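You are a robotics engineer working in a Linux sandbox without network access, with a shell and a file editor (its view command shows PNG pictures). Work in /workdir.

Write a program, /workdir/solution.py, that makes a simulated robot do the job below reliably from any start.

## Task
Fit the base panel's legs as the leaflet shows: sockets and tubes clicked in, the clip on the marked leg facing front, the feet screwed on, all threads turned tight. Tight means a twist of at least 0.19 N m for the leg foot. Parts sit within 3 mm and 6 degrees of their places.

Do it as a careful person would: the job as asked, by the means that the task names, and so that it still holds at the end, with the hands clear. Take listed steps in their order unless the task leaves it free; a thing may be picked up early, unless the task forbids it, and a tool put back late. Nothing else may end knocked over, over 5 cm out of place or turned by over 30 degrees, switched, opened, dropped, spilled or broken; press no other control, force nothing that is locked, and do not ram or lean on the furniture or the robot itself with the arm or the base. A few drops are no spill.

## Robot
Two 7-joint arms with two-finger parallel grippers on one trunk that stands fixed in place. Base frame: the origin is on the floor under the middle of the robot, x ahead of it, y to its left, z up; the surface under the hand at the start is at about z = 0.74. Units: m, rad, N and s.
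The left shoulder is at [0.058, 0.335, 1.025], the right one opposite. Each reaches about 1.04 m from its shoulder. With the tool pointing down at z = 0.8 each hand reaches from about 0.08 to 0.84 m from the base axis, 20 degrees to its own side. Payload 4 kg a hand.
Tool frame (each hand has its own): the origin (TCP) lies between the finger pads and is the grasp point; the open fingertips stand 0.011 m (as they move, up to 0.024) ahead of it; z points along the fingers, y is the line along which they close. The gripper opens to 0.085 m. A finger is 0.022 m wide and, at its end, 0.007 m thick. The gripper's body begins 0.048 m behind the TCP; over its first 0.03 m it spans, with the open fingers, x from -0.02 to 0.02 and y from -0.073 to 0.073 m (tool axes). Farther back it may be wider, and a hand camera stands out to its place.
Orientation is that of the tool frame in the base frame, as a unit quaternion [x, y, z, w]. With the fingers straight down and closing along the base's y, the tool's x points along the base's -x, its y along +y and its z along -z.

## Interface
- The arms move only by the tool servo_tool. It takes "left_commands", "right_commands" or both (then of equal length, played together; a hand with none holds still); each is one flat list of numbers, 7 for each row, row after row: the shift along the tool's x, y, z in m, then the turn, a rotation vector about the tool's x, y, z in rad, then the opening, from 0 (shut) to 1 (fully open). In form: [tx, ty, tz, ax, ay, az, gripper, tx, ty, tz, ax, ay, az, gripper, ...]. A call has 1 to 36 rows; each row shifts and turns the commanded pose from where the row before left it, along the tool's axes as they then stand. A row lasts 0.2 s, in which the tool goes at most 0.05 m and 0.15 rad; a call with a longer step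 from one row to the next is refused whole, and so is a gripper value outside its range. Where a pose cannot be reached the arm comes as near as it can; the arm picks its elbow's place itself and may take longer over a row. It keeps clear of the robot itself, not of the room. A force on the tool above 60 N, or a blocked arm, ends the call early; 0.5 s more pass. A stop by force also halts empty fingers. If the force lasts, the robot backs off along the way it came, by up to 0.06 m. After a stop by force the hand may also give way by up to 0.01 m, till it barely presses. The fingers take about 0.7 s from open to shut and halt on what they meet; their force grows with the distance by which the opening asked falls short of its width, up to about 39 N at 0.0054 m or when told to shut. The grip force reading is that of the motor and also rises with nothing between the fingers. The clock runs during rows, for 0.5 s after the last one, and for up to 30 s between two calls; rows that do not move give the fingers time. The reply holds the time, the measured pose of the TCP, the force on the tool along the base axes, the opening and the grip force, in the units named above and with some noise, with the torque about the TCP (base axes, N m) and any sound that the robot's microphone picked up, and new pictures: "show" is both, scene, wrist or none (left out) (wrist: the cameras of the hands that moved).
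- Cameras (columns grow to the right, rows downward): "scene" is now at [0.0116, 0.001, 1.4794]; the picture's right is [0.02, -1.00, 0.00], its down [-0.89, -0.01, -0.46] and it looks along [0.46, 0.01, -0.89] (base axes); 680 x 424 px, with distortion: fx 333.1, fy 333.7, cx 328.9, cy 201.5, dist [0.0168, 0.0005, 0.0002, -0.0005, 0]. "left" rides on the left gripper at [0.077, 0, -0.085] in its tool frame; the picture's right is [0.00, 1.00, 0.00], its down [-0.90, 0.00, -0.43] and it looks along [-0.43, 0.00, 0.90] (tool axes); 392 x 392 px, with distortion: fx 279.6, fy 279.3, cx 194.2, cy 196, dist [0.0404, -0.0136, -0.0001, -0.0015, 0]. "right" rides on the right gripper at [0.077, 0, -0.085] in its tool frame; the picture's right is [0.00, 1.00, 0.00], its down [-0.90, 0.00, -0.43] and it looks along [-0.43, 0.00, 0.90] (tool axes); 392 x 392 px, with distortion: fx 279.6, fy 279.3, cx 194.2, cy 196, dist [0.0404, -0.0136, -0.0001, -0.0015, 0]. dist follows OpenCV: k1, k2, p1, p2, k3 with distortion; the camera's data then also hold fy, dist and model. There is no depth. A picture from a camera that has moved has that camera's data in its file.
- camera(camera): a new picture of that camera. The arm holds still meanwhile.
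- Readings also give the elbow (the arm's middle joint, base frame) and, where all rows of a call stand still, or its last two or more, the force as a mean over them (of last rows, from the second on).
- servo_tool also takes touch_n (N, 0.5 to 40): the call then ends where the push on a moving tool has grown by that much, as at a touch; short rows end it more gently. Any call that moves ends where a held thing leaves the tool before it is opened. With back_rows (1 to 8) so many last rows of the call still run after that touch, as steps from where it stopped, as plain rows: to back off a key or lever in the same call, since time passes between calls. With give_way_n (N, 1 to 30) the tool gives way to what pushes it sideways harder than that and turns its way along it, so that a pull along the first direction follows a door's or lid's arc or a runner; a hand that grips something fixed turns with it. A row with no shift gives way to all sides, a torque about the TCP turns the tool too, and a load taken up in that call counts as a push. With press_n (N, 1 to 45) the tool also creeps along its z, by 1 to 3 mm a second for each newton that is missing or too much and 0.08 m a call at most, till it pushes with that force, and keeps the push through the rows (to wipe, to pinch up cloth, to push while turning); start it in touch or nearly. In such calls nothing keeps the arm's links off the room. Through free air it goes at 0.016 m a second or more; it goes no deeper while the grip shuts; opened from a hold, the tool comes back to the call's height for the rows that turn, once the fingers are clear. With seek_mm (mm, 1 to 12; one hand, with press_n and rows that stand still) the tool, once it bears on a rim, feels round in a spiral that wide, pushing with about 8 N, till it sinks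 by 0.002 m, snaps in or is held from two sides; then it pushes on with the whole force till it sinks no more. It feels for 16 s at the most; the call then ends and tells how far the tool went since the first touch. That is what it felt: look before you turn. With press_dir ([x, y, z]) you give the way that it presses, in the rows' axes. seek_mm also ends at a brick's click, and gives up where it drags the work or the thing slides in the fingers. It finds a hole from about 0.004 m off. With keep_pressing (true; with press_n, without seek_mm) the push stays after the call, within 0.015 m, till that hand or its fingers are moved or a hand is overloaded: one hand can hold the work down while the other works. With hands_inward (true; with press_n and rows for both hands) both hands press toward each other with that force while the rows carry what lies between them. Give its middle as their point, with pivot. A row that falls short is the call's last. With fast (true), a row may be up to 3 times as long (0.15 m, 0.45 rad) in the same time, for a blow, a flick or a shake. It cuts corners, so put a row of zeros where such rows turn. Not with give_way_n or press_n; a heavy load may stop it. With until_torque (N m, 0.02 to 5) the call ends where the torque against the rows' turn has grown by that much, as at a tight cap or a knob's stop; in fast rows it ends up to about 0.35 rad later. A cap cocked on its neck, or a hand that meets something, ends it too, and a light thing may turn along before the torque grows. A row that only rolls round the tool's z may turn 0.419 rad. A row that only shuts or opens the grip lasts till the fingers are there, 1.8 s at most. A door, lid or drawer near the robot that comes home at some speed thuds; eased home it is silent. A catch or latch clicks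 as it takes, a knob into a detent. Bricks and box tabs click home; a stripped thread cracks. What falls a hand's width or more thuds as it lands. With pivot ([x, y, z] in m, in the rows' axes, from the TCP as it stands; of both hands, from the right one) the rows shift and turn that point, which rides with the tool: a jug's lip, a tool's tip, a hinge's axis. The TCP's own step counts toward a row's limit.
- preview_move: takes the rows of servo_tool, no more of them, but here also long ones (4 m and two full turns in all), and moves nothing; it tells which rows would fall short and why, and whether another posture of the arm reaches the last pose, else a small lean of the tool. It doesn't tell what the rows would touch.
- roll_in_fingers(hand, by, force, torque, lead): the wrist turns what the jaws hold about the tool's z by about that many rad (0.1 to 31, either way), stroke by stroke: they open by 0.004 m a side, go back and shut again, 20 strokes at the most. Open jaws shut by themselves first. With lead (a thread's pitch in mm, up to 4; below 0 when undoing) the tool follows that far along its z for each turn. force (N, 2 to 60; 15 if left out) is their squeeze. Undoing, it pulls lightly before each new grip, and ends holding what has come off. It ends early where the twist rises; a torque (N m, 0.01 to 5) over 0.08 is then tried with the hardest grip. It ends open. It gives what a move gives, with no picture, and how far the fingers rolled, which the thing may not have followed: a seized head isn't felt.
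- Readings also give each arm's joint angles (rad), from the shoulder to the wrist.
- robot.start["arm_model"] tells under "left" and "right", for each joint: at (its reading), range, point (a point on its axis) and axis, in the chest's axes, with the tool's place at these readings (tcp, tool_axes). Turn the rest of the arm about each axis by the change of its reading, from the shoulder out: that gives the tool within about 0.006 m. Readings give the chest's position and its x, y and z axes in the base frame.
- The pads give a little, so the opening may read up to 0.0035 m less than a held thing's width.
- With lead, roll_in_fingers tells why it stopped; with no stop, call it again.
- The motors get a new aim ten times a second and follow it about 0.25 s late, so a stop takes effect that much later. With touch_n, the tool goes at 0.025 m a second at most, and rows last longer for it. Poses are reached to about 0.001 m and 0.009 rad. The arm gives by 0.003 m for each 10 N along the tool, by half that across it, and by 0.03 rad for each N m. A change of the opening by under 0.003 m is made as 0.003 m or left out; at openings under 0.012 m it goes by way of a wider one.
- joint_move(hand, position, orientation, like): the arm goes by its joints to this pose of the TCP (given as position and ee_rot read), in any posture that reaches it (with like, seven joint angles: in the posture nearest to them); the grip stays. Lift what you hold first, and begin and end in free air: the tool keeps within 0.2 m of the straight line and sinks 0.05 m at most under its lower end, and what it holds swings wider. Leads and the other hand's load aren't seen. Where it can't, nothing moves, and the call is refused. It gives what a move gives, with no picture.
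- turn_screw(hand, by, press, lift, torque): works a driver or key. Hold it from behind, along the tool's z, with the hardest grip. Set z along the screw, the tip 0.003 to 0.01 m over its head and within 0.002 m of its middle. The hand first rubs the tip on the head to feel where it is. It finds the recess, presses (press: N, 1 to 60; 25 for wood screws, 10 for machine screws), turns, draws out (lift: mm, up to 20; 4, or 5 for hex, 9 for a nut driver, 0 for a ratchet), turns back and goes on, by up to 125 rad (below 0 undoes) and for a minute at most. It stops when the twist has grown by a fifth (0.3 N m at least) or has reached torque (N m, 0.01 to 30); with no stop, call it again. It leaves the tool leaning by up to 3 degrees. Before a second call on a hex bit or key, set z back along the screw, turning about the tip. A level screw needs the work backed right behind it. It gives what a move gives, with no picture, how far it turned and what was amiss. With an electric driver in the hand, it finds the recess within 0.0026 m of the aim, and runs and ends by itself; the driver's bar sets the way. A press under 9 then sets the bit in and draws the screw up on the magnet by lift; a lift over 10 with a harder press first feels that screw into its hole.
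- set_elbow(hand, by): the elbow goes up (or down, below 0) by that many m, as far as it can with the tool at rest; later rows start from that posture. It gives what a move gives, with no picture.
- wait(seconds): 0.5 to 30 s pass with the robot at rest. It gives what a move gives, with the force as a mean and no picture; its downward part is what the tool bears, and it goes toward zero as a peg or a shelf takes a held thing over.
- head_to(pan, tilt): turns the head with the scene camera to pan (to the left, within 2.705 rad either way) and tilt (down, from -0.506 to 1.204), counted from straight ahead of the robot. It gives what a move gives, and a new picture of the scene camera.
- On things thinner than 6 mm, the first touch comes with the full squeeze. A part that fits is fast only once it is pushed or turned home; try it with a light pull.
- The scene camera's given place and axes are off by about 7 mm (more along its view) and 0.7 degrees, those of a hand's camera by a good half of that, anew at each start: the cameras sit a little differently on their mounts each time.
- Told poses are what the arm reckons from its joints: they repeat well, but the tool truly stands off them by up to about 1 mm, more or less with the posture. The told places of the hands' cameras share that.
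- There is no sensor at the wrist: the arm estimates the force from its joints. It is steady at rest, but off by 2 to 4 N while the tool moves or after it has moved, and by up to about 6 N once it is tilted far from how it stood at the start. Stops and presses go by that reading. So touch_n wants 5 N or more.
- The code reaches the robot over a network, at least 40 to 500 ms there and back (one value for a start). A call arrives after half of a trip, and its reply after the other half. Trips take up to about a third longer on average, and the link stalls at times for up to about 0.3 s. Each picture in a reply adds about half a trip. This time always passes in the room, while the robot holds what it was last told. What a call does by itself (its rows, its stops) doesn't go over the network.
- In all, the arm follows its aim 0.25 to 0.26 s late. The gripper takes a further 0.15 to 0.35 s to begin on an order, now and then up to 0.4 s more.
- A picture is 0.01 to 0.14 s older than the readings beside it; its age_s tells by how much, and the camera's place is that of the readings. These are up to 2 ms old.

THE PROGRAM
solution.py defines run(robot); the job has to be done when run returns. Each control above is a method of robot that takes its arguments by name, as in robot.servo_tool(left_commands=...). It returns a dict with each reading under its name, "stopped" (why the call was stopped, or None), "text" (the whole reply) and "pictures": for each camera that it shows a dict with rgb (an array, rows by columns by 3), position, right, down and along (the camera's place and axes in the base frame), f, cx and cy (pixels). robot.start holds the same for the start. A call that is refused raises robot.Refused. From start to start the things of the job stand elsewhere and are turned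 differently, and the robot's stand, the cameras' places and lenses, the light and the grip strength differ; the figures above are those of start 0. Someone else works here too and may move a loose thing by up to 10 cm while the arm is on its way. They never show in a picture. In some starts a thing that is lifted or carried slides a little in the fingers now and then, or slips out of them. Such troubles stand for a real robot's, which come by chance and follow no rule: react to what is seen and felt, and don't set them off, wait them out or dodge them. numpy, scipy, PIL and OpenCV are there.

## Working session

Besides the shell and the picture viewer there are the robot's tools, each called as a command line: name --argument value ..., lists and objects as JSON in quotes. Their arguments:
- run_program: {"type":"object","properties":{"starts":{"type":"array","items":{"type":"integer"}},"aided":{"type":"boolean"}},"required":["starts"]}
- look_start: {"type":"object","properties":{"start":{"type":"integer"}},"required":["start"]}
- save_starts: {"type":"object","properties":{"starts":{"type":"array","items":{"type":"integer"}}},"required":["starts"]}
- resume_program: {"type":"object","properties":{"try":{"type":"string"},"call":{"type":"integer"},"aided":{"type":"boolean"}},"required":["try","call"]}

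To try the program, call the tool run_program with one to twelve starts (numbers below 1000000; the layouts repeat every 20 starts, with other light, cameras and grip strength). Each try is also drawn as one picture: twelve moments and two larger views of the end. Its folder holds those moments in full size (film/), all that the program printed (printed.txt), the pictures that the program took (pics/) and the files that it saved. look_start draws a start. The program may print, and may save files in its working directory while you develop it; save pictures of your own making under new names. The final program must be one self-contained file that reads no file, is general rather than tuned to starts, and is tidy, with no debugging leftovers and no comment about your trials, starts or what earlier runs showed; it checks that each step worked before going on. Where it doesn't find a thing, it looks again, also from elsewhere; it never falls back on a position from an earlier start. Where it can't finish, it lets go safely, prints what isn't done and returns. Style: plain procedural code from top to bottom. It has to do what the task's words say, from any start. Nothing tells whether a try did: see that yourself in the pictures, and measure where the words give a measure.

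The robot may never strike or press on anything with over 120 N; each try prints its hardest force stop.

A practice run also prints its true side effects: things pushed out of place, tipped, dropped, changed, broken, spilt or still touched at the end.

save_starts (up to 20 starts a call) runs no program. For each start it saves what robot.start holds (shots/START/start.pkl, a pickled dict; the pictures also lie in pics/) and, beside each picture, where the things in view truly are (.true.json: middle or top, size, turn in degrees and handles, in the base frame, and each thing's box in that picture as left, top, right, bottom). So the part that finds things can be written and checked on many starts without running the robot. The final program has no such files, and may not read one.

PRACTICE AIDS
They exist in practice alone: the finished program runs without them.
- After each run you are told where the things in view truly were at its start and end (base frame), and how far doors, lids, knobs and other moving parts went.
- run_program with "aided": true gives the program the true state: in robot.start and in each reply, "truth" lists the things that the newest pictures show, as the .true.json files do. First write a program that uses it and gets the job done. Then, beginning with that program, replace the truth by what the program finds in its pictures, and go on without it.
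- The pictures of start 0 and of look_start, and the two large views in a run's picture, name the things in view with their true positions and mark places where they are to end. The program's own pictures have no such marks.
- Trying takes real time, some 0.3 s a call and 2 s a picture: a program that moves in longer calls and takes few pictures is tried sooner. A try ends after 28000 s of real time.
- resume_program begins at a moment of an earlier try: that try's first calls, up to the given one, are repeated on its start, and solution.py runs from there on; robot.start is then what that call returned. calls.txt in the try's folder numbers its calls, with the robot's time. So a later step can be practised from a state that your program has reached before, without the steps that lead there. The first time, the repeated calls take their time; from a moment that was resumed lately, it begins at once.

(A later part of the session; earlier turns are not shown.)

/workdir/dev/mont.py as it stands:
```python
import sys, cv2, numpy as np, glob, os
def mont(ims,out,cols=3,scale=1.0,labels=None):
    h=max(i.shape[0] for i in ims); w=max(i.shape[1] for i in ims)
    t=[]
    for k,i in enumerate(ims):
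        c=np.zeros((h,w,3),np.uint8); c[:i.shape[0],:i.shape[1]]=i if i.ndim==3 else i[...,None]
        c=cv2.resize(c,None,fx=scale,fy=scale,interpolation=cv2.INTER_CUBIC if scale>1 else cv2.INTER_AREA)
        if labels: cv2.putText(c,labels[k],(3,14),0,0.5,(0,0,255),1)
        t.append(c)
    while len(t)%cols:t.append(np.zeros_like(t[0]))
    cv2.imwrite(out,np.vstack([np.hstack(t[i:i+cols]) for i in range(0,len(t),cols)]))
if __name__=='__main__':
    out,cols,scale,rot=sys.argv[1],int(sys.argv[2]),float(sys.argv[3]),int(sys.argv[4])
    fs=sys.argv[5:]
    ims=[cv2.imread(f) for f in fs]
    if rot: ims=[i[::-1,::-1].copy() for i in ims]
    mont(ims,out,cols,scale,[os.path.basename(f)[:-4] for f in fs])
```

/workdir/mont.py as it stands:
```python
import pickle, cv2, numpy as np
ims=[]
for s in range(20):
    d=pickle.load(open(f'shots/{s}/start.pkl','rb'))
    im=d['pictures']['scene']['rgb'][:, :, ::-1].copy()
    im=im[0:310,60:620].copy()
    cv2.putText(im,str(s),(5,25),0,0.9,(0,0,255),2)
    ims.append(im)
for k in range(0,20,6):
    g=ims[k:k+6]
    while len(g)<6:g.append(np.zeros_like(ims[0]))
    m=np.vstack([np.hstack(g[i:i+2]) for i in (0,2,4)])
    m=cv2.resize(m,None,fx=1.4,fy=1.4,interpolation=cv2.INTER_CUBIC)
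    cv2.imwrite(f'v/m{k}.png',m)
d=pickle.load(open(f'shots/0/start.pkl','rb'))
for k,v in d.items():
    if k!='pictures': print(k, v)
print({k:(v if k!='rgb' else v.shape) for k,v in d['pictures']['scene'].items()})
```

```bash
cd /workdir; cat src/f_reach.py src/g_plan.py; cat dev/motion0.py dev/env.py
```

```text
# ---------------------------------------------------------------- reach and clearance

UPPER_ARM, FOREARM, HAND_LENGTH = 0.4215, 0.3145, 0.3095
NEAREST, FARTHEST = 0.25, 0.727
FULL_OPENING = 0.085
LENS, SIGHT = np.array([0.077, 0.0, -0.085]), np.array([-0.431, 0.0, 0.902])

# Balls (x, y, z, radius) that wrap a carried part.
WRAPS = {
    "socket": [(0, 0, 0.01, 0.023)] + [(x, y, 0.002, 0.012) for x in (-0.02, 0.02) for y in (-0.02, 0.02)],
    "tube": [(0, 0, z, 0.018) for z in np.linspace(0.012, 0.088, 5)],
    "clip": [(0, 0, 0.009, 0.022), (-0.013, -0.036, 0.011, 0.014), (0.013, -0.036, 0.011, 0.014)],
    "foot": [(0, 0, 0.01, 0.012), (0, 0, 0.04, 0.03)],
}


def wrist_span(hand, tools):
    shoulder = state["chest"] + (0.058, 0.335 * SIDE[hand], 0)
    return tools[..., :3, 3] - HAND_LENGTH * tools[..., :3, 2] - shoulder


def posture(hand, tools, swivel=0.3):
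    """Shoulder-to-wrist distance and the three wrist joints for tool poses, with the elbow up and swung out."""
    fingers, closing, span = tools[..., :3, 2], tools[..., :3, 1], wrist_span(hand, tools)
    reach = norm(span, axis=-1, keepdims=True)
    along = span / reach
    up = unit(UP - along * along[..., 2:])
    outward = np.cos(swivel) * up + np.sin(swivel) * SIDE[hand] * np.cross(up, along)
    ahead = np.clip((reach ** 2 + UPPER_ARM ** 2 - FOREARM ** 2) / (2 * reach), -UPPER_ARM, UPPER_ARM)
    forearm = unit(span - ahead * along - np.sqrt(UPPER_ARM ** 2 - ahead ** 2) * outward)
    elbow_hinge, wrist_hinge = np.cross(along, outward), unit(np.cross(fingers, forearm))

    def angle(a, b, axis):
        return np.arctan2((np.cross(a, b) * axis).sum(axis=-1), (a * b).sum(axis=-1))

    bend = np.arccos(np.clip((forearm * fingers).sum(axis=-1), -1, 1))
    return reach[..., 0], angle(elbow_hinge, wrist_hinge, forearm), bend, SIDE[hand] * angle(wrist_hinge, closing, fingers)


def burden(value, easy, limit):
    """0 up to the easy value, rising to 1 at the limit, and infinite beyond it."""
    share = np.maximum((value - easy) / (limit - easy), 0)
    return np.where(share > 1, np.inf, share ** 2)


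def strain(hand, tools, any_roll=False):
    """How hard the tool poses are for the arm: 0 for easy, infinite for out of reach."""
    total = burden(wrist_span(hand, tools)[..., 0], 0.16, 0.08)
    for swivel in (0.1, 0.45):
        reach, twist, bend, roll = posture(hand, tools, swivel)
        total = total + 0.5 * (burden(reach, 0.69, FARTHEST + 0.001) + burden(reach, 0.28, NEAREST - 0.001)
                               + burden(bend, 1.8, 2.0) + burden(bend, 0.4, 0.12) + burden(np.abs(twist), 1.5, 2.5)
                               + (0 if any_roll else burden(np.abs(roll), 2.3, 2.9)))
    return total


def hand_balls(width, held=None):
    """Balls (x, y, z, radius) in the tool's frame that wrap the hand, the wrist, the cameras and a held part."""
    y, tip = width / 2, fingertip(width)
    half = [(x, y + 0.00375, tip - z, 0.00375) for x in (-0.0078, 0, 0.0078) for z in (0.0034, 0.013, 0.023, 0.033)]
    half += [(0, y + 0.008, tip - 0.018, 0.007), (0, 0.03, -0.085, 0.028), (0.058, 0.025, -0.17, 0.028)]
    half += [(side * x, *rest) for side in (-1, 1) for x, *rest in (
        (0.006, y + 0.011, tip - 0.032, 0.009), (0.008, y + 0.015, tip - 0.048, 0.013),
        (0.006, 0.6 * y + 0.03, -0.06, 0.017), (0.008, 0.022, -0.056, 0.013), (0.008, 0.007, -0.056, 0.013))]
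    middle = [(0, 0, -0.105, 0.04), (0, 0, -0.14, 0.047), (0, 0, -0.19, 0.048), (0, 0, -0.24, 0.05), (0, 0, -0.3, 0.06),
              (0.085, 0, -0.098, 0.024), (0.055, 0, -0.12, 0.022)]
    balls = np.vstack([half, np.array(half) * (1, -1, 1, 1), middle])
    if held is not None:
        wrap_balls = np.array(WRAPS[held["kind"]], float)
        balls = np.vstack([balls, np.c_[apply(held["grip"], wrap_balls[:, :3]), wrap_balls[:, 3]]])
    return balls


def part_obstacles(part):
    """A part as boxes and cylinders; a socket's ribs and pegs are left out."""
    obstacles = []
    for solid in SOLIDS[part["kind"]][:2 if part["kind"] == "socket" else None]:
        low, high = solid.min(axis=0), solid.max(axis=0)
        obstacles.append(dict(pose=part["pose"] @ shift(*(low + high) / 2), half=(high - low) / 2, round=len(solid) > 8))
    return obstacles


def obstacles(parts=None):
    """All that stands on the table, with these parts (the known ones by default), and the table itself."""
    table = dict(pose=shift(z=state["table"] - 1), half=np.array([5.0, 5.0, 1.0]))
    parts = known_parts() if parts is None else parts
    return [table, panel_box()] + state["boards"] + state["furniture"] + [o for p in parts for o in part_obstacles(p)]


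def clearance(balls, tools, things):
    """For each tool pose, the least gap between the balls and the things; gaps over 0.06 m count as 0.06 m."""
    points = apply(tools, balls[:, :3]).astype(np.float32)
    least = np.full(points.shape[:-1], 0.06, np.float32)
    for thing in things:
        near = ((points - thing["pose"][:3, 3].astype(np.float32)) ** 2).sum(axis=-1) < (norm(thing["half"]) + 0.12) ** 2
        local = np.abs(apply(inv(thing["pose"]), points[near]))
        if thing.get("round"):
            excess = np.c_[np.hypot(local[:, 0], local[:, 1]), local[:, 2]] - thing["half"][1:]
        else:
            excess = local - thing["half"]
        gap = norm(np.maximum(excess, 0), axis=1) + np.minimum(excess.max(axis=1), 0)
        least[near] = np.minimum(least[near], gap - np.broadcast_to(balls[:, 3], near.shape)[near])
    return least.min(axis=-1)


def lean_and_twist(pose):
    """A tool's orientation as a lean away from straight down after a twist about the vertical."""
    lean = unit(np.cross(-UP, pose[:3, 2])) * np.arccos(np.clip(-pose[2, 2], -1, 1))
    return lean, heading(turn(-lean) @ pose[:3, :3] @ DOWN)


def glide(start, end, turns=0, step=0.035):
    """Poses from one (left out) to another, with that many extra turns about the vertical."""
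    (lean0, twist0), (lean1, twist1) = lean_and_twist(start), lean_and_twist(end)
    twist = wrap(twist1 - twist0) + 2 * np.pi * turns
    count = max(norm((end - start)[:3, 3]) / step, (abs(twist) + norm(lean1 - lean0)) / 0.14)
    share = np.linspace(0, 1, int(count) + 2)[1:, None]
    return frame(turn(lean0 + share * (lean1 - lean0)) @ turn(UP * (twist0 + share * twist)) @ DOWN,
                 start[:3, 3] + share * (end - start)[:3, 3])


def within_reach(hand, tools):
    """The tool poses, moved level toward or away from the shoulder where they lie out of reach."""
    span = wrist_span(hand, tools)
    level = norm(span[:, :2], axis=1)
    limits = [np.sqrt(np.maximum(limit ** 2 - span[:, 2] ** 2, 0.03)) for limit in (NEAREST, FARTHEST)]
    tools = tools.copy()
    tools[:, :2, 3] += span[:, :2] * (np.clip(level, *limits) / level - 1)[:, None]
    return tools


def find_route(hand, start, goal, roll, balls):
    """The easiest free way for the tool: straight, or up, across and down, if need be by an easy posture."""
    things = obstacles()
    margin = min(0.015, clearance(balls, np.array([start, goal]), things).min() - 0.003)
    top, best = max(start[2, 3], goal[2, 3]), (np.inf, None)
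    for by_hub, height in itertools.product((False, True), [None] + [top + rise for rise in (0, 0.04, 0.08, 0.13, 0.2)]):
        ends = [end if height is None else shift(z=height - end[2, 3]) @ end for end in (start, goal)]
        for turns in (0, -1, 1):
            across = glide(*ends, turns)
            if by_hub:
                hub = shift(0.42, 0.2 * SIDE[hand], across[len(across) // 2, 2, 3])
                hub = hub @ spin(lean_and_twist(across[len(across) // 2])[1]) @ frame(DOWN)
                across = np.concatenate([glide(ends[0], hub), glide(hub, ends[1])])
            path = np.concatenate([glide(start, ends[0]), ends[:1], across, ends[1:], glide(ends[1], goal)])
            path = np.concatenate([within_reach(hand, path[:-1]), [goal]])
            rolls = np.unwrap(posture(hand, np.concatenate([[start], path]))[3])
            rolls += roll - rolls[0] - wrap(roll - rolls[0])
            cost = 0.02 * len(path) + np.minimum(strain(hand, path, any_roll=True), 6).max()
            cost += 30 * max(np.abs(rolls[3:]).max() - max(2.8, abs(rolls[0])), 0)
            if cost < best[0] and abs(rolls[-1]) < np.pi:
                gaps = clearance(balls, path, things)
                cost += ramp(gaps, 0.035, 0.015).sum() * 0.05
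                if cost < best[0] and gaps.min() > margin:
                    best = (cost, path)
    return best[1] if best[0] < 12 else None


# ---------------------------------------------------------------- choosing grasps

# Where the pads take a part: the point between them in the part's frame, how far behind the fingertips
# it lies, the part's width there, the step in degrees between grasps round its axis, and a cost.
HOLDS = {
    "socket": [((0, 0, 0.0185), 0.012, 0.042, 90, 0), ((0, 0, 0.022), 0.012, 0.042, 90, 0.2),
               ((0, 0, 0.02), 0.006, 0.042, 90, 0.6), ((0, 0, 0.002), 0.01, 0.056, 90, 3)],
    "tube": [((0, 0, 0.064), 0.019, 0.033, 15, 0), ((0, 0, 0.078), 0.019, 0.033, 15, 0.1),
             ((0, 0, 0.064), 0.007, 0.033, 15, 0.3), ((0, 0, 0.048), 0.007, 0.033, 15, 0.6),
             ((0, 0, 0.08), 0.007, 0.033, 15, 0.6)],
    "clip": [((0, -0.0097, 0.014), 0.009, 0.0605, 180, 0)],
    "foot": [((0, 0, 0.0455), 0.016, 0.058, 15, 0), ((0, 0, 0.0455), 0.009, 0.058, 15, 0.3),
             ((0, 0, 0.028), 0.007, 0.035, 15, 3)],
}
SPARE_OPENING = 0.014
MOUTH_HEIGHT = {"socket": 0.01, "tube": 0.023, "clip": 0.077, "foot": 0.022}
CLIP_DROP = 0.014
HOVER = 0.025


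def upright_roll(part):
    """The part's pose, with a round part rolled about its axis so that its y axis lies level."""
    pose = part["pose"]
    if part["kind"] in ("tube", "foot") and 0.05 < tilt(pose) < np.pi - 0.05:
        return pose @ spin(np.arctan2(pose[2, 1], pose[2, 0]))
    return pose


def grasps(part, hands, others):
    """Ways to take the part: the hand, the part's pose in the tool's frame, its width there and a cost."""
    pose, things, found = upright_roll(part), obstacles(others), []
    for point, depth, width, step, cost in HOLDS[part["kind"]]:
        rolls, leans = np.radians(np.array(list(itertools.product(range(0, 360, step), range(-180, 180, 6))))).T
        tools = pose @ shift(*point) @ spin(rolls) @ frame(DOWN) @ pitch(-leans) @ shift(z=depth - fingertip(width))
        tools = tools[(tools[:, 2, 2] < -0.45) & (np.abs(tools[:, 2, 1]) < 0.25 + 0.2 * (part["kind"] == "socket"))]
        for hand in hands:
            costs = cost + np.maximum(strain(hand, tools), strain(hand, shift(z=0.07) @ tools))
            ways, costs = tools[np.isfinite(costs)], costs[np.isfinite(costs)]
            if not len(ways):
                continue
            balls = hand_balls(width + SPARE_OPENING)
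            descent = np.array([shift(z=rise) @ ways for rise in (0, 0.015, 0.03, 0.05, 0.07)])
            costs += burden(clearance(balls, descent, things[1:]).min(axis=0), 0.012, 0.002)
            costs += 0.2 * burden(np.minimum(clearance(balls, descent, part_obstacles(part)).min(axis=0),
                                             clearance(hand_balls(width), ways, things[:1])), 0.003, 0.0015)
            costs += np.arccos(-ways[:, 2, 2]) ** 2 + 4 * np.abs(ways[:, 2, 1])
            found += [dict(hand=hand, grip=inv(way) @ pose, width=width, cost=cost, tool=way)
                      for way, cost in zip(ways, costs) if np.isfinite(cost)]
    return sorted(found, key=lambda grasp: grasp["cost"])


def placing_costs(hand, tools, width, rise, things):
    """The cost of bringing the tool down to each of these poses from that far above, and of letting go there."""
    costs = np.maximum(strain(hand, tools), strain(hand, shift(z=rise) @ tools))
    ok = np.isfinite(costs)
    if ok.any():
        descent = np.array([shift(z=share * rise) @ tools[ok] for share in (0, 0.5, 1)])
        costs[ok] += burden(clearance(hand_balls(width + SPARE_OPENING), descent, things).min(axis=0), 0.02, 0.004)
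    return costs


def fittings(kind, leg, grasp):
    """The turns of the part about its leg in which this grasp can fit it, with their costs."""
    turns = np.radians(np.arange(0, 360, {"socket": 180, "clip": 360}.get(kind, 15)))
    seats = seat(kind, leg) @ shift(z=CLIP_DROP * (kind == "clip")) @ spin(turns)
    tools = seats @ inv(grasp["grip"])
    things = obstacles([part for part in known_parts() if part.get("leg") != leg])[2:]
    costs = placing_costs(grasp["hand"], tools, grasp["width"], MOUTH_HEIGHT[kind] + HOVER, things)
    body = hand_balls(grasp["width"])
    costs += burden(clearance(body[body[:, 2] < -0.05], tools, [panel_box()]), 0.02, 0.008)
    eyes = apply(tools, [LENS])[:, 0]
    beyond = seats[:, :3, 3] + unit((seats[:, :3, 3] - eyes) * (1, 1, 0)) * 0.07
    costs += 0.4 * np.array([not covers(panel_box(), point) for point in beyond])
    return turns, costs + 3 * np.arccos(-tools[:, 2, 2]) ** 2


def plan_fitting(part, legs, hands=SIDE):
    """The cheapest grasp with which the part can go straight to one of these legs, or None."""
    best = None
    for grasp in grasps(part, hands, [other for other in known_parts() if other is not part]):
        lean = np.arccos(np.clip(-grasp["grip"][2, 2], -1, 1))
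        if grasp["width"] == HOLDS[part["kind"]][0][2] and lean < 1.65 and (best is None or grasp["cost"] + 3 * lean ** 2 < best["total"]):
            for leg in legs:
                total = grasp["cost"] + fittings(part["kind"], leg, grasp)[1].min()
                if total < (np.inf if best is None else best["total"]):
                    best = dict(grasp, leg=leg, total=total)
    return best


import numpy as np, cv2, json
from scipy.spatial.transform import Rotation
np.set_printoptions(precision=4, suppress=True, linewidth=170)
SIDE = {"left": 1, "right": -1}
UP = np.array([0.0, 0.0, 1.0])
DOWN = np.diag([-1.0, 1.0, -1.0])
UPPER_ARM, FOREARM, HAND_LENGTH = 0.4215, 0.3145, 0.3095
LENS = np.array([0.077, 0.0, -0.085])
SIGHT = np.array([-0.431, 0.0, 0.902])
state = {}
def unit(v):
    v = np.asarray(v, float)
    return v / np.maximum(np.linalg.norm(v, axis=-1, keepdims=True), 1e-12)
def turn(v): return Rotation.from_rotvec(v).as_matrix()
def rotvec(r): return Rotation.from_matrix(r).as_rotvec()
def frame(rot=np.eye(3), pos=(0,0,0)):
    rot, pos = np.asarray(rot, float), np.asarray(pos, float)
    out = np.zeros(np.broadcast_shapes(rot.shape[:-2], pos.shape[:-1]) + (4, 4))
    out[..., :3, :3], out[..., :3, 3], out[..., 3, 3] = rot, pos, 1
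    return out
inv=np.linalg.inv
def tool_rot(yaw, pitch=0.0): return turn(UP*np.radians(yaw)) @ turn([0, -np.radians(pitch), 0]) @ DOWN
def shoulder(hand): return np.array([0.058, 0.335*SIDE[hand], 1.025])
def posture(hand, tools, swivel=0.3):
    z, y = tools[..., :3, 2], tools[..., :3, 1]
    span = tools[..., :3, 3] - HAND_LENGTH*z - shoulder(hand)
    reach = np.linalg.norm(span, axis=-1)[..., None]
    along = span/reach
    up = unit(UP - along*along[..., 2:])
    out = SIDE[hand]*np.cross(up, along)
    a = np.clip((reach**2+UPPER_ARM**2-FOREARM**2)/(2*reach), -UPPER_ARM, UPPER_ARM)
    elbow = a*along + np.sqrt(UPPER_ARM**2-a**2)*(np.cos(swivel)*up+np.sin(swivel)*out)
    forearm = unit(span-elbow)
    hinge = unit(np.cross(z, forearm))
    bend = np.arccos(np.clip((forearm*z).sum(-1), -1, 1))
    roll = SIDE[hand]*np.arctan2((np.cross(hinge, y)*z).sum(-1), (hinge*y).sum(-1))
    return reach[..., 0], bend, roll
def lean_and_twist(rot):
    lean = unit(np.cross(-UP, rot[:, 2]))*np.arccos(np.clip(-rot[2, 2], -1, 1))
    rest = turn(-lean) @ rot @ DOWN
    return lean, np.arctan2(rest[1, 0], rest[0, 0])
def glide(a, b, turns=0, step=0.045):
    (l0, t0), (l1, t1) = lean_and_twist(a[:3, :3]), lean_and_twist(b[:3, :3])
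    twist = (t1-t0+np.pi) % (2*np.pi)-np.pi+2*np.pi*turns
    n = max(np.linalg.norm(b[:3, 3]-a[:3, 3])/step, (abs(twist)+np.linalg.norm(l1-l0))/0.14)
    s = np.linspace(0, 1, int(n)+2)[1:, None]
    return frame(turn(l0+s*(l1-l0)) @ turn(UP*(t0+s*twist)) @ DOWN, a[:3, 3]+s*(b[:3, 3]-a[:3, 3]))
def measured(hand):
    r=state['reading']
    return frame(Rotation.from_quat(r[hand+'_ee_rot']).as_matrix(), r[hand+'_position'])
def play(hand, poses, **o):
    for i in range(0,len(poses),36):
        chunk=np.concatenate([[state['aim'][hand]],poses[i:i+36]])
        steps=inv(chunk[:-1])@chunk[1:]
        rows=np.c_[steps[:,:3,3],rotvec(steps[:,:3,:3]),np.full(len(steps),state['open'][hand])]
        r=state['reading']=state['robot'].servo_tool(**{hand+'_commands':rows.ravel().tolist()},**o)
        state['aim'][hand]=chunk[-1]
        if r['stopped']: print('STOP',r['stopped']); break
    e=inv(state['aim'][hand])@measured(hand)
    if np.linalg.norm(e[:3,3])>0.0025 or np.linalg.norm(rotvec(e[:3,:3]))>0.02:
        print('off',hand,e[:3,3],rotvec(e[:3,:3]),r[hand+'_joint angles']); state['aim'][hand]=measured(hand)
    return r
def move(hand, goal, **o):
    a=state['aim'][hand]; best=None
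    for k in (0,-1,1):
        p=glide(a,goal,k); roll=np.unwrap(posture(hand,np.concatenate([[a],p]))[2])
        roll+=2*np.pi*np.round((state['reading'][hand+'_joint angles'][6]-roll[0])/(2*np.pi))
        c=max(abs(roll[-1]),2.9)+0.001*len(p)
        if best is None or c<best[0]: best=(c,p)
    return play(hand,np.concatenate([best[1],[goal]]),**o)
def viewpoint(target,yaw,pitch,dist):
    R=tool_rot(yaw,pitch); return frame(R,np.array(target)-R@(LENS+SIGHT*dist))
def init(robot):
    state.update(robot=robot,reading=robot.start,open={h:1.0 for h in SIDE},aim={})
    for h in SIDE: state['aim'][h]=measured(h)
def park(hand):
    s=SIDE[hand]; goal=frame(tool_rot(120*s),[0.27,0.62*s,1.08])
    r=state['reading']=state['robot'].joint_move(hand=hand,position=goal[:3,3].tolist(),orientation=Rotation.from_matrix(goal[:3,:3]).as_quat().tolist(),like=[-1.3,0.1,-0.4,1.75,0.0,1.3,1.7])
    state['aim'][hand]=goal; print('park',r[hand+'_joint angles'],r['time'],(measured(hand)-goal)[:3,3])
import sys,glob,pickle,time,os
sys.path.insert(0,'/workdir/dev')
from mont import mont
exec(''.join(open(f).read() for f in sorted(glob.glob('/workdir/src/[a-y]_*.py'))),globals())
np.set_printoptions(precision=4, suppress=True, linewidth=170)
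def tool_of(r,h): return frame(Rotation.from_quat(r[h+'_ee_rot']).as_matrix(), r[h+'_position'])
def reset(): state.clear(); state.update(mounts={},casts={},table=0.74)
def load010(s):
    L=pickle.load(open(f'/workdir/runs/010_start{s}/log.pkl','rb')); reset(); V=[]
    for e in L:
        c=e['cam']; v=make_view(c,e['pic'],*(() if c=='scene' else (tool_of(e['reading'],c),e['reading'][c+'_grip_width'])))
        v['tag']=e['tag']; v['truth']=e['truth']; V.append(v)
    return V
def show(view,items=(),scale=2,crop=None,hidden=True):
    im=np.clip(np.dstack([view['blue'],view['green'],view['red']])*190,0,255).astype(np.uint8)
    if hidden: im[view['hidden']&~(cv2.erode(view['hidden'].astype(np.uint8),np.ones((3,3)))>0)]=(255,0,0)
    im=cv2.resize(im,None,fx=scale,fy=scale,interpolation=cv2.INTER_CUBIC)
    for faces,pose in items:
        rel=inv(camera_pose(view))@pose
        for layer,solids in faces:
            p,n=outline(view,solids,rel)
            if not len(p): continue
            uv=pinhole(view,apply(rel,p)); g,c=find_edges(view,layer,uv,n,2)
            for q,gg,cc in zip(uv,g,c): cv2.circle(im,tuple(int(k) for k in np.round(((q+.5)*scale-.5)*8)),6,(0,255,0) if cc>.3 and abs(gg)<0.6 else (0,0,255),-1,cv2.LINE_AA,3)
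    if crop is not None:
        c,h=crop; im=cv2.getRectSubPix(im,(int(2*h*scale),)*2,tuple(float(k) for k in np.clip(c,0,np.array(view['size'][::-1])-1)*scale))
    return im
def calib(V):
    g=guess_panel(V[0]); state['panel']=fit_pose(V[:1],panel_faces(),g,[.02,.02,0,0,0,.1])[0]
    return calibrate([v for v in V if v['tag'] in('scene','cal')])
def true_parts(T):
    out=[]
    for t in T:
        k=t['name'].split()[-1]; c=np.array(t['centre']); y=np.radians(t['yaw']); ti=np.radians(t['tilt'])
        if k not in SOLIDS: continue
        if k=='tube': p=shift(*c)@spin(y)@pitch(-ti)@shift(z=-0.05)
        elif k=='foot': p=shift(*c)@spin(y)@pitch(-ti)@shift(z=-0.024)
        elif k=='socket': p=shift(*c)@spin(y)@shift(z=-0.009)
        else: p=shift(*c)@spin(y)@shift(0,0.0102,-0.011)
        out.append(dict(kind=k,pose=p,tilt=t['tilt']))
    return out
def visible(v,pose,m=30):
    uv=project(v,pose[None,:3,3])[0]; return (uv>m).all() and (uv<np.array(v['size'][::-1])-m).all() and not is_hidden(v,uv[None])[0] and (inv(camera_pose(v))@pose)[2,3]>0.05
import json
def world_from_truth(s):
    th={}
    for c in ('scene','left','right'):
        for t in json.load(open(f'/workdir/shots/{s}/pics/000_{c}.true.json'))['things']: th[(t['name'],tuple(t['centre']))]=t
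    T=list(th.values()); reset(); P=[t for t in T if 'panel' in t['name']][0]
    state.update(chest=np.array([0,0,1.025]),fitted={},panel=shift(*P['centre'])@shift(z=.009)@spin(np.radians(P['yaw'])),loose=true_parts(T),top=dict(pose=shift(.6,0,.7),half=np.array([.42,.62,.04])))
    state['boards']=[dict(pose=shift(*t['centre'])@spin(np.radians(t['yaw'])),half=np.array(t['size'])/2) for t in T if 'board' in t['name']]
    lf=[t for t in T if t['name']=='leaflet']; c,y=(lf[0]['centre'],lf[0]['yaw']) if lf else ([P['centre'][0]+(0.33 if abs(abs(P['yaw'])-90)>30 else 0.29),P['centre'][1]],-90)
    lean = shift(x=LEAFLET_FACE[0, 0]) @ pitch(np.arctan2(-LEAFLET_FACE[0, 0], LEAFLET_FACE[2, 2]))
    state['furniture']=[dict(pose=shift(c[0],c[1],.74)@spin(np.radians(y+90))@lean@shift(0.06,0,0.141),half=np.array([0.06, 0.21, 0.141]))]
    for p in state['loose']: p.update(merit=1,odds=1,views=2)
```

View /workdir/start0/pics/000_scene.png

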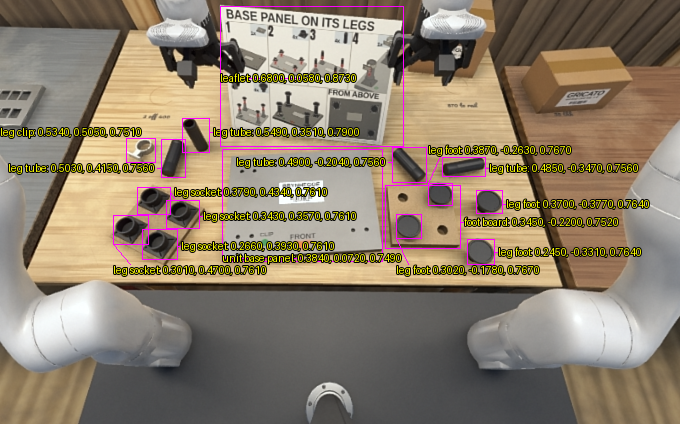

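```bash
cd /workdir; cat solution.py | sed -n '78,200p'; cat dev/t_find.py dev/t_plan.py; ls runs/009_start1 runs/009_start1/pics | head -50; cat runs/005_start0/printed.txt | head -60
```

```text
    r=state['reading']=state['robot'].joint_move(hand=hand,position=goal[:3,3].tolist(),orientation=Rotation.from_matrix(goal[:3,:3]).as_quat().tolist(),like=[-1.3,0.1,-0.4,1.75,0.0,1.3,1.7])
    state['aim'][hand]=goal; print('park',r[hand+'_joint angles'],r['time'],(measured(hand)-goal)[:3,3])
import pickle
LOG=[]
def shot(c,tag):
    r=state['robot'].camera(camera=c)
    LOG.append(dict(tag=tag,cam=c,truth=r.get('truth'),pic=r['pictures'][c],reading={k:v for k,v in state['reading'].items() if k.startswith(('left_','right_'))}))
    return r.get('truth')
def run(robot):
    init(robot)
    P=[t for t in robot.start['truth'] if 'panel' in t['name']][0]
    for h in SIDE:
        a=state['aim'][h]
        move(h,frame(a[:3,:3],[a[0,3]-0.08,a[1,3],1.1]))
        park(h)
    r=state['reading']=robot.head_to(pan=0,tilt=1.05)
    T=shot('scene','scene')
    c=np.array(P['centre'])+[0,0,0.009]
    legs=[c+turn(UP*np.radians(P['yaw']))@[sx*0.135,sy*0.09,0] for sx in(-1,1) for sy in(-1,1)]
    for h,s in SIDE.items():
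        home=state['aim'][h]
        for x in (0.33,0.55):
            move(h,viewpoint([x,c[1]+s*0.35,0.76],70*s,-10,0.36)); shot(h,'survey')
        L=min(legs,key=lambda l:np.linalg.norm(l[:2]-[0.36,0.12*s]))
        for tgt,yaw,pitch,d in ((c,90,-15,0.40),(L,190,0,0.22),(L,100,10,0.22),(L,10,0,0.22)):
            move(h,viewpoint(tgt,yaw*s,pitch,d)); shot(h,'cal')
        todo=[t for t in T if t['centre'][1]*s>c[1]*s and (t['name']=='leg clip' or t['tilt']>3)][:2]
        for t in todo:
            for k in (0,180):
                v=viewpoint(t['centre'],t['yaw']+k,10,0.26)
                d,b,_=posture(h,v)
                if 0.26<d<0.7 and b<1.9 and abs(_)<2.9:
                    move(h,v); shot(h,'close')
        move(h,home)
    pickle.dump(LOG,open('log.pkl','wb'))
    print(state['reading']['time'])
from env import *
ims=[]
mode=sys.argv[1]
for s in map(int,sys.argv[2:]):
    V=load010(s); calib(V); T=V[0]['truth']; P=true_parts(T); t0=time.time()
    state.update(loose=[],boards=[])
    lf=find_leaflet(V[0]); state['furniture']=([lf] if lf else []); state['top'],c=find_table(V[0]); state['furniture']+=c
    vs=[v for v in V if v['tag'] in (('scene',) if mode=='s' else ('scene','survey','cal'))]
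    t1=time.time()
    update_parts(vs); state['boards']=find_boards(V[0]); t2=time.time()
    o=[]
    for p in P:
        c=[q for q in state['loose'] if q['kind']==p['kind']]
        ref=lambda q: apply(q['pose'],[(0,0,.024) if q['kind']=='foot' else MIDDLE[q['kind']]])[0]
        if not c: o.append(p['kind']+' MISSING'); continue
        q=min(c,key=lambda q:norm(ref(q)-ref(p))); e=norm(ref(q)-ref(p))*1e3; dt=abs(np.degrees(tilt(q['pose']))-p['tilt'])
        o.append(f"{p['kind'][0]}{e:.0f}/{q['merit']*100:.0f}"+(f' TILT{dt:.0f}' if dt>5 else '')+(' BAD' if e>5 else ''))
    b=[f"{min([norm(x['pose'][:3,3]-t['centre']) for x in state['boards']]+[1])*1e3:.1f}" for t in T if 'board' in t['name']]
    print(s,f'{t1-t0:.1f}s {t2-t1:.1f}s',len(state['loose']),*o,'boards',len(state['boards']),*b)
    im=show(V[0],[(faces_of(q['kind']),q['pose']) for q in state['loose']]+[([('white',[box_solid(b)])],b['pose']) for b in state['boards']+state['furniture']+[state['top']]],1.5)
    ims.append(im[0:520,60:960])
    if len(sys.argv)<7: print([(q["kind"],middle_of(q).round(2),round(q["merit"],2),q["views"]) for q in state["loose"] if min(norm(middle_of(q)-middle_of(p)) for p in P)>0.01])
mont(ims[:6],'/workdir/v/a.png',3,0.7)
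from env import *
for s in map(int,sys.argv[1:]):
    world_from_truth(s); o=[]; t0=time.time()
    for kind in COUNT:
        legs=[2] if kind=='clip' else [0,1,2,3]
        while legs:
            plans=[(plan_fitting(p,legs),p) for p in state['loose'] if p['kind']==kind]
            ok=[x for x in plans if x[0]]
            if not ok: o.append(f'NO-{kind}x{len(plans)}'+str([(middle_of(p)[:2].round(2).tolist(),p['tilt']) for _,p in plans])); state['loose']=[p for p in state['loose'] if p['kind']!=kind]; state['fitted'].update({(kind,l):np.eye(4) for l in legs}); break
            pl,p=min(ok,key=lambda x:x[0]['total']-6*(x[1]['tilt']>30))
            g=inv(pl['grip']); lean=np.degrees(np.arccos(np.clip(-g[2,2],-1,1)))*np.sign(-g[2,0])
            o.append(f"{kind[0]}{pl['hand'][0].upper()}{pl['leg']}:{lean:.0f}/{pl['total']:.1f}")
            state['loose']=[q for q in state['loose'] if q is not p]; legs.remove(pl['leg']); state['fitted'][kind,pl['leg']]=np.eye(4)
    print(s,f'{time.time()-t0:.0f}s',*o,flush=True)
runs/009_start1:
calls.txt
film
film.png
log_464_72_3310.json
pics
printed.txt
solution.py

runs/009_start1/pics:
000_left.json
000_left.png
000_right.json
000_right.png
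000_scene.json
000_scene.png
004_scene.json
004_scene.png
005_scene.json
005_scene.png
007_left.json
007_left.png
009_left.json
009_left.png
012_left.json
012_left.png
014_left.json
014_left.png
016_left.json
016_left.png
019_left.json
019_left.png
024_left.json
024_left.png
026_left.json
026_left.png
030_left.json
030_left.png
033_left.json
033_left.png
036_left.json
036_left.png
045_left.json
045_left.png
048_left.json
048_left.png
051_left.json
051_left.png
055_left.json
055_left.png
go left [0.379 0.434 0.9  ] err [-0.3  0.2  0.4] [-0.0966 -0.0616  0.0918] F [-2.1, 0.2, -2.4] t 2.4
still t 3.4 [0.3787 0.434  0.9004] rv [ 0.  0. 65.] F [-2.2, 0.2, -2.0] M [0.02, -0.27, -0.24] w 0.0642 0.0 []
still t 4.4 [0.3787 0.434  0.9004] rv [ 0.  0. 65.] F [-2.1, 0.1, -1.9] M [0.03, -0.26, -0.24] w 0.0642 0.1 []
still t 5.4 [0.3787 0.434  0.9004] rv [ 0.  0. 65.] F [-2.1, 0.1, -2.2] M [0.02, -0.25, -0.25] w 0.0642 0.0 []
0.0003 t 6.2 [0.3787 0.434  0.9004] rv [ 0.  0. 65.] F [-2.2, 0.1, -2.0] M [0.04, -0.28, -0.24] w 0.0642 0.0 []
0.0003 t 7.0 [0.3787 0.434  0.9004] rv [ 0.  0. 65.] F [-2.0, 0.0, -2.1] M [0.03, -0.26, -0.24] w 0.0642 0.1 []
0.0003 t 7.8 [0.3787 0.434  0.8994] rv [ 0.  0. 65.] F [-2.6, 1.3, -1.8] M [-0.13, -0.33, -0.18] w 0.0642 0.1 []
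0.0003 t 8.6 [0.3788 0.434  0.8995] rv [ 0.  0. 65.] F [-2.5, 1.3, -1.8] M [-0.11, -0.32, -0.18] w 0.0642 0.1 []
-0.0003 t 9.4 [0.3788 0.434  0.8995] rv [ 0.  0. 65.] F [-2.6, 1.3, -1.8] M [-0.12, -0.32, -0.17] w 0.0642 0.1 []
-0.0003 t 10.2 [0.3788 0.434  0.8995] rv [ 0.  0. 65.] F [-2.5, 1.2, -1.7] M [-0.1, -0.29, -0.17] w 0.0642 0.0 []
-0.0003 t 11.0 [0.3789 0.4342 0.9005] rv [ 0.  0. 65.] F [-2.2, 0.4, -2.2] M [0.0, -0.23, -0.19] w 0.0642 0.1 []
-0.0003 t 11.8 [0.3788 0.4341 0.9004] rv [ 0.  0. 65.] F [-2.1, 0.5, -2.1] M [0.0, -0.22, -0.2] w 0.0642 0.1 []
go left [0.379 0.434 0.9  ] err [-0.2  0.1  0.4] [ 0.      0.     -0.0049] F [-2.1, 0.5, -2.2] t 12.6
go left [0.379 0.434 0.9  ] err [ 0.9  0.1 -0.8] [ 0.      0.     -0.0049] F [-3.2, 0.3, -1.9] t 13.4
go left [0.379 0.434 0.9  ] err [-0.6  0.1  0.5] [ 0.      0.     -0.0049] F [-2.9, -0.3, -3.3] t 14.2
go left [0.379 0.434 0.8  ] err [-0.6 -0.3 -0.3] [-0.1583  0.0351 -0.0049] F [-0.1, 0.6, -0.4] t 15.6
go left [0.379 0.434 0.783] err [0.5 0.3 0. ] [ 0.      0.     -0.1631] F [-0.1, -0.5, 1.1] t 17.0
grip left 0 0.0422 38.8
go left [0.379 0.434 0.8  ] err [-0.3  0.2 -0.3] [-0.0964 -0.0618  0.0613] F [-2.1, -1.5, -2.8] t 20.3
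go left [0.379 0.434 0.88 ] err [ 0.4 -0.9  0.6] [ 0.0967  0.062  -0.158 ] F [-3.1, -0.7, -3.5] t 21.6
go left [0.2838 0.1997 0.88  ] err [ 0.0218 -0.4197  0.2   ] [-0.3179 -0.1735  0.1122] F [-0.9, -0.5, -0.5] t 23.8
go left [0.2838 0.1997 0.81  ] err [ 0.5218  0.2803 -0.2   ] [ 0.2457 -0.0722  0.1122] F [-1.1, 0.0, 0.7] t 24.8
go left [0.2838 0.1997 0.803 ] err [0.0218 0.2803 0.3   ] [-0.1792  0.4798  0.1122] F [-0.7, 1.9, 0.0] t 26.0
STOP stopped in row 7 (left hand): the force on the tool changed by as much as was asked; the commanded pose now lies on the row's line, as far along as the tool got
go left [0.2838 0.1997 0.785 ] err [-0.0782  0.5803  5.9   ] [-0.1619 -0.0058  0.1122] F [-1.5, -0.4, 0.0] t 28.1
touch t 28.1 [0.2837 0.2003 0.7909] rv [-0.13  0.13 94.21] F [-1.5, -0.4, 0.0] M [0.07, -0.36, -0.04] w 0.0422 38.1 ["stopped in row 7 (left hand): the force on the tool changed by as much as was asked; the commanded pose now lies on the row's line, as far along as the tool got"]
p10 t 30.3 [0.2838 0.2003 0.7908] rv [ 0.    0.   94.21] F [-2.4, -0.1, 9.4] M [0.15, -0.3, -0.03] w 0.0422 38.6 []
p20 t 32.5 [0.284  0.2003 0.7907] rv [ 0.   -0.13 94.13] F [-3.0, 1.1, 19.0] M [0.13, -0.24, -0.03] w 0.0422 38.8 []
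p30 t 34.7 [0.2839 0.2001 0.7872] rv [-0.13 -0.13 94.21] F [-3.3, 3.2, 28.5] M [0.06, -0.38, -0.03] w 0.0422 38.3 ['heard: snap']
p40 t 36.9 [0.2841 0.2001 0.7854] rv [-0.13  0.   94.13] F [-3.7, 3.1, 39.5] M [-0.1, -0.14, 0.07] w 0.0422 38.8 []
still t 37.9 [0.2841 0.2001 0.7854] rv [-0.13  0.   94.21] F [-3.6, 3.1, 39.9] M [-0.08, -0.11, 0.07] w 0.0422 39.3 []
grip left 0.8 0.0676 0.2
still t 40.7 [0.284  0.2002 0.7854] rv [-0.13  0.   94.21] F [-2.7, 0.7, 1.1] M [-0.19, -0.45, 0.01] w 0.0676 0.1 []
go left [0.2838 0.1997 0.92  ] err [ -0.4782  -0.2197 -12.4   ] [-0.0723 -0.2459  0.0342] F [-1.7, 1.1, -2.6] t 42.1
go left [0.549 0.351 0.92 ] err [ 1.  -2.  -0.1] [ 0.1411  0.2137 -0.5671] F [-3.4, 1.2, -1.1] t 44.6
go left [0.549 0.351 0.85 ] err [-0.1 -0.3  0. ] [0.1985 0.1146 0.0015] F [-0.8, -1.1, -2.4] t 45.8
go left [0.549 0.351 0.83 ] err [0.5 0.4 0. ] [-0.3131  0.0839  0.0015] F [-0.8, -1.0, 1.1] t 47.4
grip left 0 0.0327 37.1
go left [0.549 0.351 0.96 ] err [-0.3 -0.7 -0.2] [0. 0. 0.] F [-1.8, -1.0, -3.3] t 51.2
go left [0.2838 0.1997 0.96  ] err [-0.0782 -0.3197 -1.1   ] [ 0.3356 -0.3124 -0.1278] F [-1.0, -0.4, -4.0] t 53.5
go left [0.2838 0.1997 0.89  ] err [-0.4782 -0.3197 -0.2   ] [-0.0897  0.2401  0.3581] F [-1.0, -0.1, -1.3] t 54.7
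go left [0.2838 0.1997 0.882 ] err [ 0.4218 -0.5197  0.3   ] [-0.0781 -0.0839 -0.1278] F [-1.6, -1.0, -0.8] t 55.9
STOP stopped in row 11 (left hand): the force on the tool changed by as much as was asked; the commanded pose now lies on the row's line, as far along as the tool got
go left [0.2838 0.1997 0.845 ] err [ 0.7218 -0.4197  9.4   ] [-0.0723 -0.2459 -0.1278] F [-1.2, 2.3, 0.5] t 59.0
touch t 59.0 [0.2845 0.1993 0.8544] rv [-0.26 -0.13 93.97] F [-1.2, 2.3, 0.5] M [-0.26, -0.16, 0.16] w 0.0327 37.4 ["stopped in row 11 (left hand): the force on the tool changed by as much as was asked; the commanded pose now lies on the row's line, as far along as the tool got"]
p10 t 61.2 [0.2845 0.1992 0.8542] rv [-0.13 -0.13 93.97] F [-2.4, 3.2, 9.5] M [-0.22, -0.09, 0.15] w 0.0327 37.5 []
p20 t 63.4 [0.2846 0.1993 0.8541] rv [-0.13  0.   93.89] F [-3.7, 1.9, 19.3] M [-0.1, 0.01, 0.14] w 0.0327 37.8 []
p30 t 65.6 [0.2842 0.1994 0.8533] rv [-0.26 -0.26 93.89] F [-7.0, 5.0, 28.5] M [-0.15, -0.32, 0.14] w 0.0327 37.2 ['heard: snap']
p40 t 67.8 [0.2842 0.1995 0.8528] rv [-0.26 -0.26 93.89] F [-8.2, 6.1, 39.3] M [-0.11, -0.29, 0.12] w 0.0327 37.4 []
still t 68.8 [0.2842 0.1995 0.8528] rv [-0.13 -0.26 93.89] F [-8.1, 6.2, 39.3] M [-0.11, -0.29, 0.13] w 0.0327 37.5 []
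grip left 0.8 0.0688 0.0
go left [0.2838 0.1997 0.96  ] err [  0.7218  -0.6197 -12.8   ] [-0.0116  0.3239  0.3581] F [-1.1, -0.9, -3.3] t 72.4
```

```bash
cd /workdir; cat dev/mont.py; cat runs/009_start1/solution.py | sed -n '1,200p' | tail -90; cat runs/009_start1/printed.txt | cut -c1-200 | head -50
```

```text
import sys, cv2, numpy as np, glob, os
def mont(ims,out,cols=3,scale=1.0,labels=None):
    h=max(i.shape[0] for i in ims); w=max(i.shape[1] for i in ims)
    t=[]
    for k,i in enumerate(ims):
        c=np.zeros((h,w,3),np.uint8); c[:i.shape[0],:i.shape[1]]=i if i.ndim==3 else i[...,None]
        c=cv2.resize(c,None,fx=scale,fy=scale,interpolation=cv2.INTER_CUBIC if scale>1 else cv2.INTER_AREA)
        if labels: cv2.putText(c,labels[k],(3,14),0,0.5,(0,0,255),1)
        t.append(c)
    while len(t)%cols:t.append(np.zeros_like(t[0]))
    cv2.imwrite(out,np.vstack([np.hstack(t[i:i+cols]) for i in range(0,len(t),cols)]))
if __name__=='__main__':
    out,cols,scale,rot=sys.argv[1],int(sys.argv[2]),float(sys.argv[3]),int(sys.argv[4])
    fs=sys.argv[5:]
    ims=[cv2.imread(f) for f in fs]
    if rot: ims=[i[::-1,::-1].copy() for i in ims]
    mont(ims,out,cols,scale,[os.path.basename(f)[:-4] for f in fs])
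def still(h,n=1,**k):
    return servo(h,[[0,0,0,0,0,0,G[h]]]*n,**k)
def leg(sx,sy):
    a=np.radians(-85.9); return np.array([0.3832,0.0715])+np.array([[np.cos(a),-np.sin(a)],[np.sin(a),np.cos(a)]])@[sx*0.135,sy*0.09]
import json
LOG=[]
def shot(c,tag):
    r=S['robot'].camera(camera=c)
    LOG.append(dict(tag=tag,cam=c,truth=r.get('truth'),pos=np.array(r['pictures'][c]['position']).tolist(),
      state={k:(np.array(v).tolist()) for k,v in S['r'].items() if k.startswith(('left_','right_'))}))
    json.dump(LOG,open(f"log_{S['id']}.json",'w'))
    return r.get('truth')
def qgo(h,p,R=None,g=None,step=0.045,**k):
    p0,R0=pose(h)
    if R is None:R=R0
    if g is not None:G[h]=g
    r=servo(h,rows_to(p0,R0,np.array(p,float),R,G[h],step)+[[0,0,0,0,0,0,G[h]]],**k)
    if 'heard' in r['text']: print([l for l in r['text'].split('\n') if 'heard' in l])
    e=np.linalg.norm(pose(h)[0]-p)
    if e>0.004: print('short',h,np.array(p),e)
    return r
def qlook(h,target,dist,R,tag):
    qgo(h,np.array(target)-R@(CAM+AL*dist),R)
    return shot(h,tag)
def near(T,name,c):
    k=[t for t in T if t['name']==name]
    return min(k,key=lambda t:np.linalg.norm(np.array(t['centre'])-c)) if k else None
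def run(robot):
    init(robot)
    P=[t for t in robot.start['truth'] if 'panel' in t['name']][0]
    S['id']='%d_%d_%d'%(P['centre'][0]*1000,P['centre'][1]*1000,robot.start['pictures']['scene']['f']*10)
    print('id',S['id'])
    PARK={'left':[0.3,0.62,1.08],'right':[0.3,-0.62,1.08]}; SG={'left':1,'right':-1}
    for h in PARK: qgo(h,PARK[h],down(100*SG[h]))
    upd(robot.head_to(pan=0,tilt=1.05))
    T=shot('scene','scene')
    c=np.array(P['centre'])+[0,0,0.009]
    for h in PARK:
        s=SG[h]
        qlook(h,[0.33,c[1]+s*0.33,0.76],0.36,down(60*s,-10),'survey')
        qlook(h,[0.55,c[1]+s*0.33,0.76],0.36,down(60*s,-10),'survey')
        qlook(h,c,0.40,down(90*s,-15),'cal')
        qlook(h,c+[-0.09,0.135*s,0],0.22,down(180*s,0),'cal')
        qlook(h,c+[-0.09,0.135*s,0],0.22,down(90*s,0),'cal')
        qlook(h,c+[-0.02,0.08*s,0],0.3,down(10*s,10),'cal')
        todo=[]
        for t in T:
            d=np.hypot(t['centre'][0]-0.058,t['centre'][1]-0.335*s)
            if t['name'].startswith('leg') and t['tilt']<3 and 0.245<d<0.62 and t['centre'][1]*s>0: todo.append(t)
        todo.sort(key=lambda t:['leg socket','leg tube','leg clip','leg foot'].index(t['name']))
        seen={}
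        for t in todo:
            n=t['name']; seen[n]=seen.get(n,0)+1
            if seen[n]>2: continue
            dz={'leg socket':0.023,'leg tube':0.04,'leg clip':0.016,'leg foot':0.021}[n]
            c0=np.array(t['centre'])
            yaw=70*s
            if n in('leg socket',): yaw=(t['yaw']-20)%90+20
            if n=='leg clip': yaw=(t['yaw']-10)%180+10
            R=down(yaw)
            qgo(h,[*pose(h)[0][:2],0.97]); 
            qgo(h,[*c0[:2],0.97],R,{'leg socket':0.7,'leg tube':0.65}.get(n,0.92))
            for z in (0.88,c0[2]+dz+0.05):
                qgo(h,[*c0[:2],z],R)
                t=near(shot(h,'pre'),n,c0) or t
                if np.linalg.norm(t['centre']-c0)>0.003:
                    print('MOVED',n,c0,t,'at z',z,'t',S['r']['time']); c0=np.array(t['centre']); qgo(h,[*pose(h)[0][:2],0.9]); qgo(h,[*c0[:2],0.9]); qgo(h,[*c0[:2],z])
            r=qgo(h,c0+[0,0,dz],R,step=0.01,touch_n=8)
            g0=G[h]
            r=grip(h,0)
            def rel(tag):
                u=near(shot(h,tag),n,pose(h)[0]); p,Q=pose(h)
                if u: print('  ',tag,n,(Q.T@(u['centre']-p)*1000).round(1),'yaw',round((u['yaw']-np.degrees(np.arctan2(Q[1,1],Q[0,1]))+180)%360-180,1),'tilt',u['tilt'],'w',S['r'][h+'_grip_width'],'t',S['r']['time'], u['centre'] if np.linalg.norm(u['centre']-p)>0.06 else '')
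                else: print('   ',tag,'not seen')
            rel('grasp')
            z=c0[2]+dz+0.12
            ok=not qgo(h,[*c0[:2],z],step=0.03)['stopped']
            ok=ok and not qgo(h,[c[0],c[1]+0.05*s,z])['stopped']
            rel('carried')
            ok=ok and not qgo(h,[*c0[:2],z])['stopped']
            if ok:
                rel('back')
                qgo(h,c0+[0,0,dz+0.02]); qgo(h,c0+[0,0,dz],step=0.005,touch_n=6)
            else:
                upd(robot.wait(seconds=2)); print('LOST',S['r']['text'][-300:]); rel('lost')
            grip(h,g0)
            qgo(h,[*pose(h)[0][:2],0.97])
        qgo(h,[*pose(h)[0][:2],1.05])
        qgo(h,PARK[h],down(100*s),1)
    shot('scene','scene')
id 464_72_3310
short left [0.5323 0.3714 1.0098] 0.04132133689884864
short left [0.464  0.0512 1.0492] 0.3207833965461674
short left [0.3918 0.207  0.8715] 0.23268245592987646
short left [0.374  0.1892 0.8715] 0.23147750807471038
grip left 0 0.042 51.7
   grasp leg socket [ 0.2 -0.3 22.9] yaw 89.9 tilt 0 w 0.042 t 32.3 
short left [0.464 0.122 0.904] 0.2803687928425701
   carried leg socket [ 0.1 -0.2 23.2] yaw 89.9 tilt 0 w 0.042 t 35.8 
   back leg socket [ 0.1  0.1 23.2] yaw 89.8 tilt 0 w 0.042 t 37.4 
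grip left 0.7 0.0596 0.2
short left [0.336 0.354 0.97 ] 0.018749133313302815
short left [0.336 0.354 0.784] 0.04180346875559486
grip left 0 0.0 41.3
   grasp leg socket [-0.1 -0.5 65. ] yaw 89.9 tilt 0 w 0.0 t 53.8 [0.336, 0.354, 0.761]
short left [0.464 0.122 0.904] 0.266132560954123
   carried leg socket [  0.3  -1.  143.2] yaw 90.4 tilt 0 w 0.0 t 58.1 [0.336, 0.354, 0.761]
   back leg socket [  0.2  -0.1 142.9] yaw 90.4 tilt 0 w 0.0 t 59.5 [0.336, 0.354, 0.761]
short left [0.336 0.354 0.784] 0.01195366052721929
grip left 0.7 0.0596 0.1
short left [0.3347 0.3545 0.97  ] 0.0324918451307401
short left [0.3333 0.3565 0.97  ] 0.022325321946166855
short left [0.617 0.309 0.97 ] 0.2873828456954242
short left [0.617 0.309 0.88 ] 0.29125512871020826
short left [0.617 0.309 0.88 ] 0.28825075888885354
short left [0.617 0.309 0.83 ] 0.2999161216073587
grip left 0 0.0 36.9
   grasp leg tube [  74.4 -264.2  158.8] yaw 57.0 tilt 0 w 0.0 t 73.6 [0.617, 0.309, 0.79]
short left [0.617 0.309 0.95 ] 0.2767299044194537
short left [0.464 0.122 0.95 ] 0.2640788329268365
   carried leg tube [  71.9 -264.1  158.4] yaw 57.5 tilt 0 w 0.0 t 75.7 [0.617, 0.309, 0.79]
short left [0.617 0.309 0.95 ] 0.27506948213133353
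   back leg tube [  71.6 -262.5  157.9] yaw 57.5 tilt 0 w 0.0 t 77.0 [0.617, 0.309, 0.79]
short left [0.617 0.309 0.85 ] 0.2890043944302577
short left [0.617 0.309 0.83 ] 0.2894144605924175
grip left 0.65 0.0556 0.0
short left [0.3527 0.359  0.97  ] 0.022423202269078315
short left [0.3517 0.3592 0.97  ] 0.011381564040148414
short left [0.515 0.351 0.97 ] 0.163842393781341
short left [0.515 0.351 0.88 ] 0.17860582297338465
short left [0.515 0.351 0.817] 0.2087439100908096
short left [0.515 0.351 0.767] 0.23549218670690544
grip left 0 0.0 41.3
   grasp leg clip [  17.1 -146.1  199.5] yaw -93.3 tilt 0 w 0.0 t 91.3 [0.515, 0.351, 0.751]
short left [0.515 0.351 0.887] 0.16176649838579063
short left [0.464 0.122 0.887] 0.2654649129357776
   carried leg clip [  14.5 -142.2  198. ] yaw -92.9 tilt 0 w 0.0 t 93.5 [0.515, 0.351, 0.751]
short left [0.515 0.351 0.887] 0.1601266373842903
   back leg clip [  14.4 -141.4  196.9] yaw -92.9 tilt 0 w 0.0 t 94.8 [0.515, 0.351, 0.751]
short left [0.515 0.351 0.787] 0.21064370391730203
```

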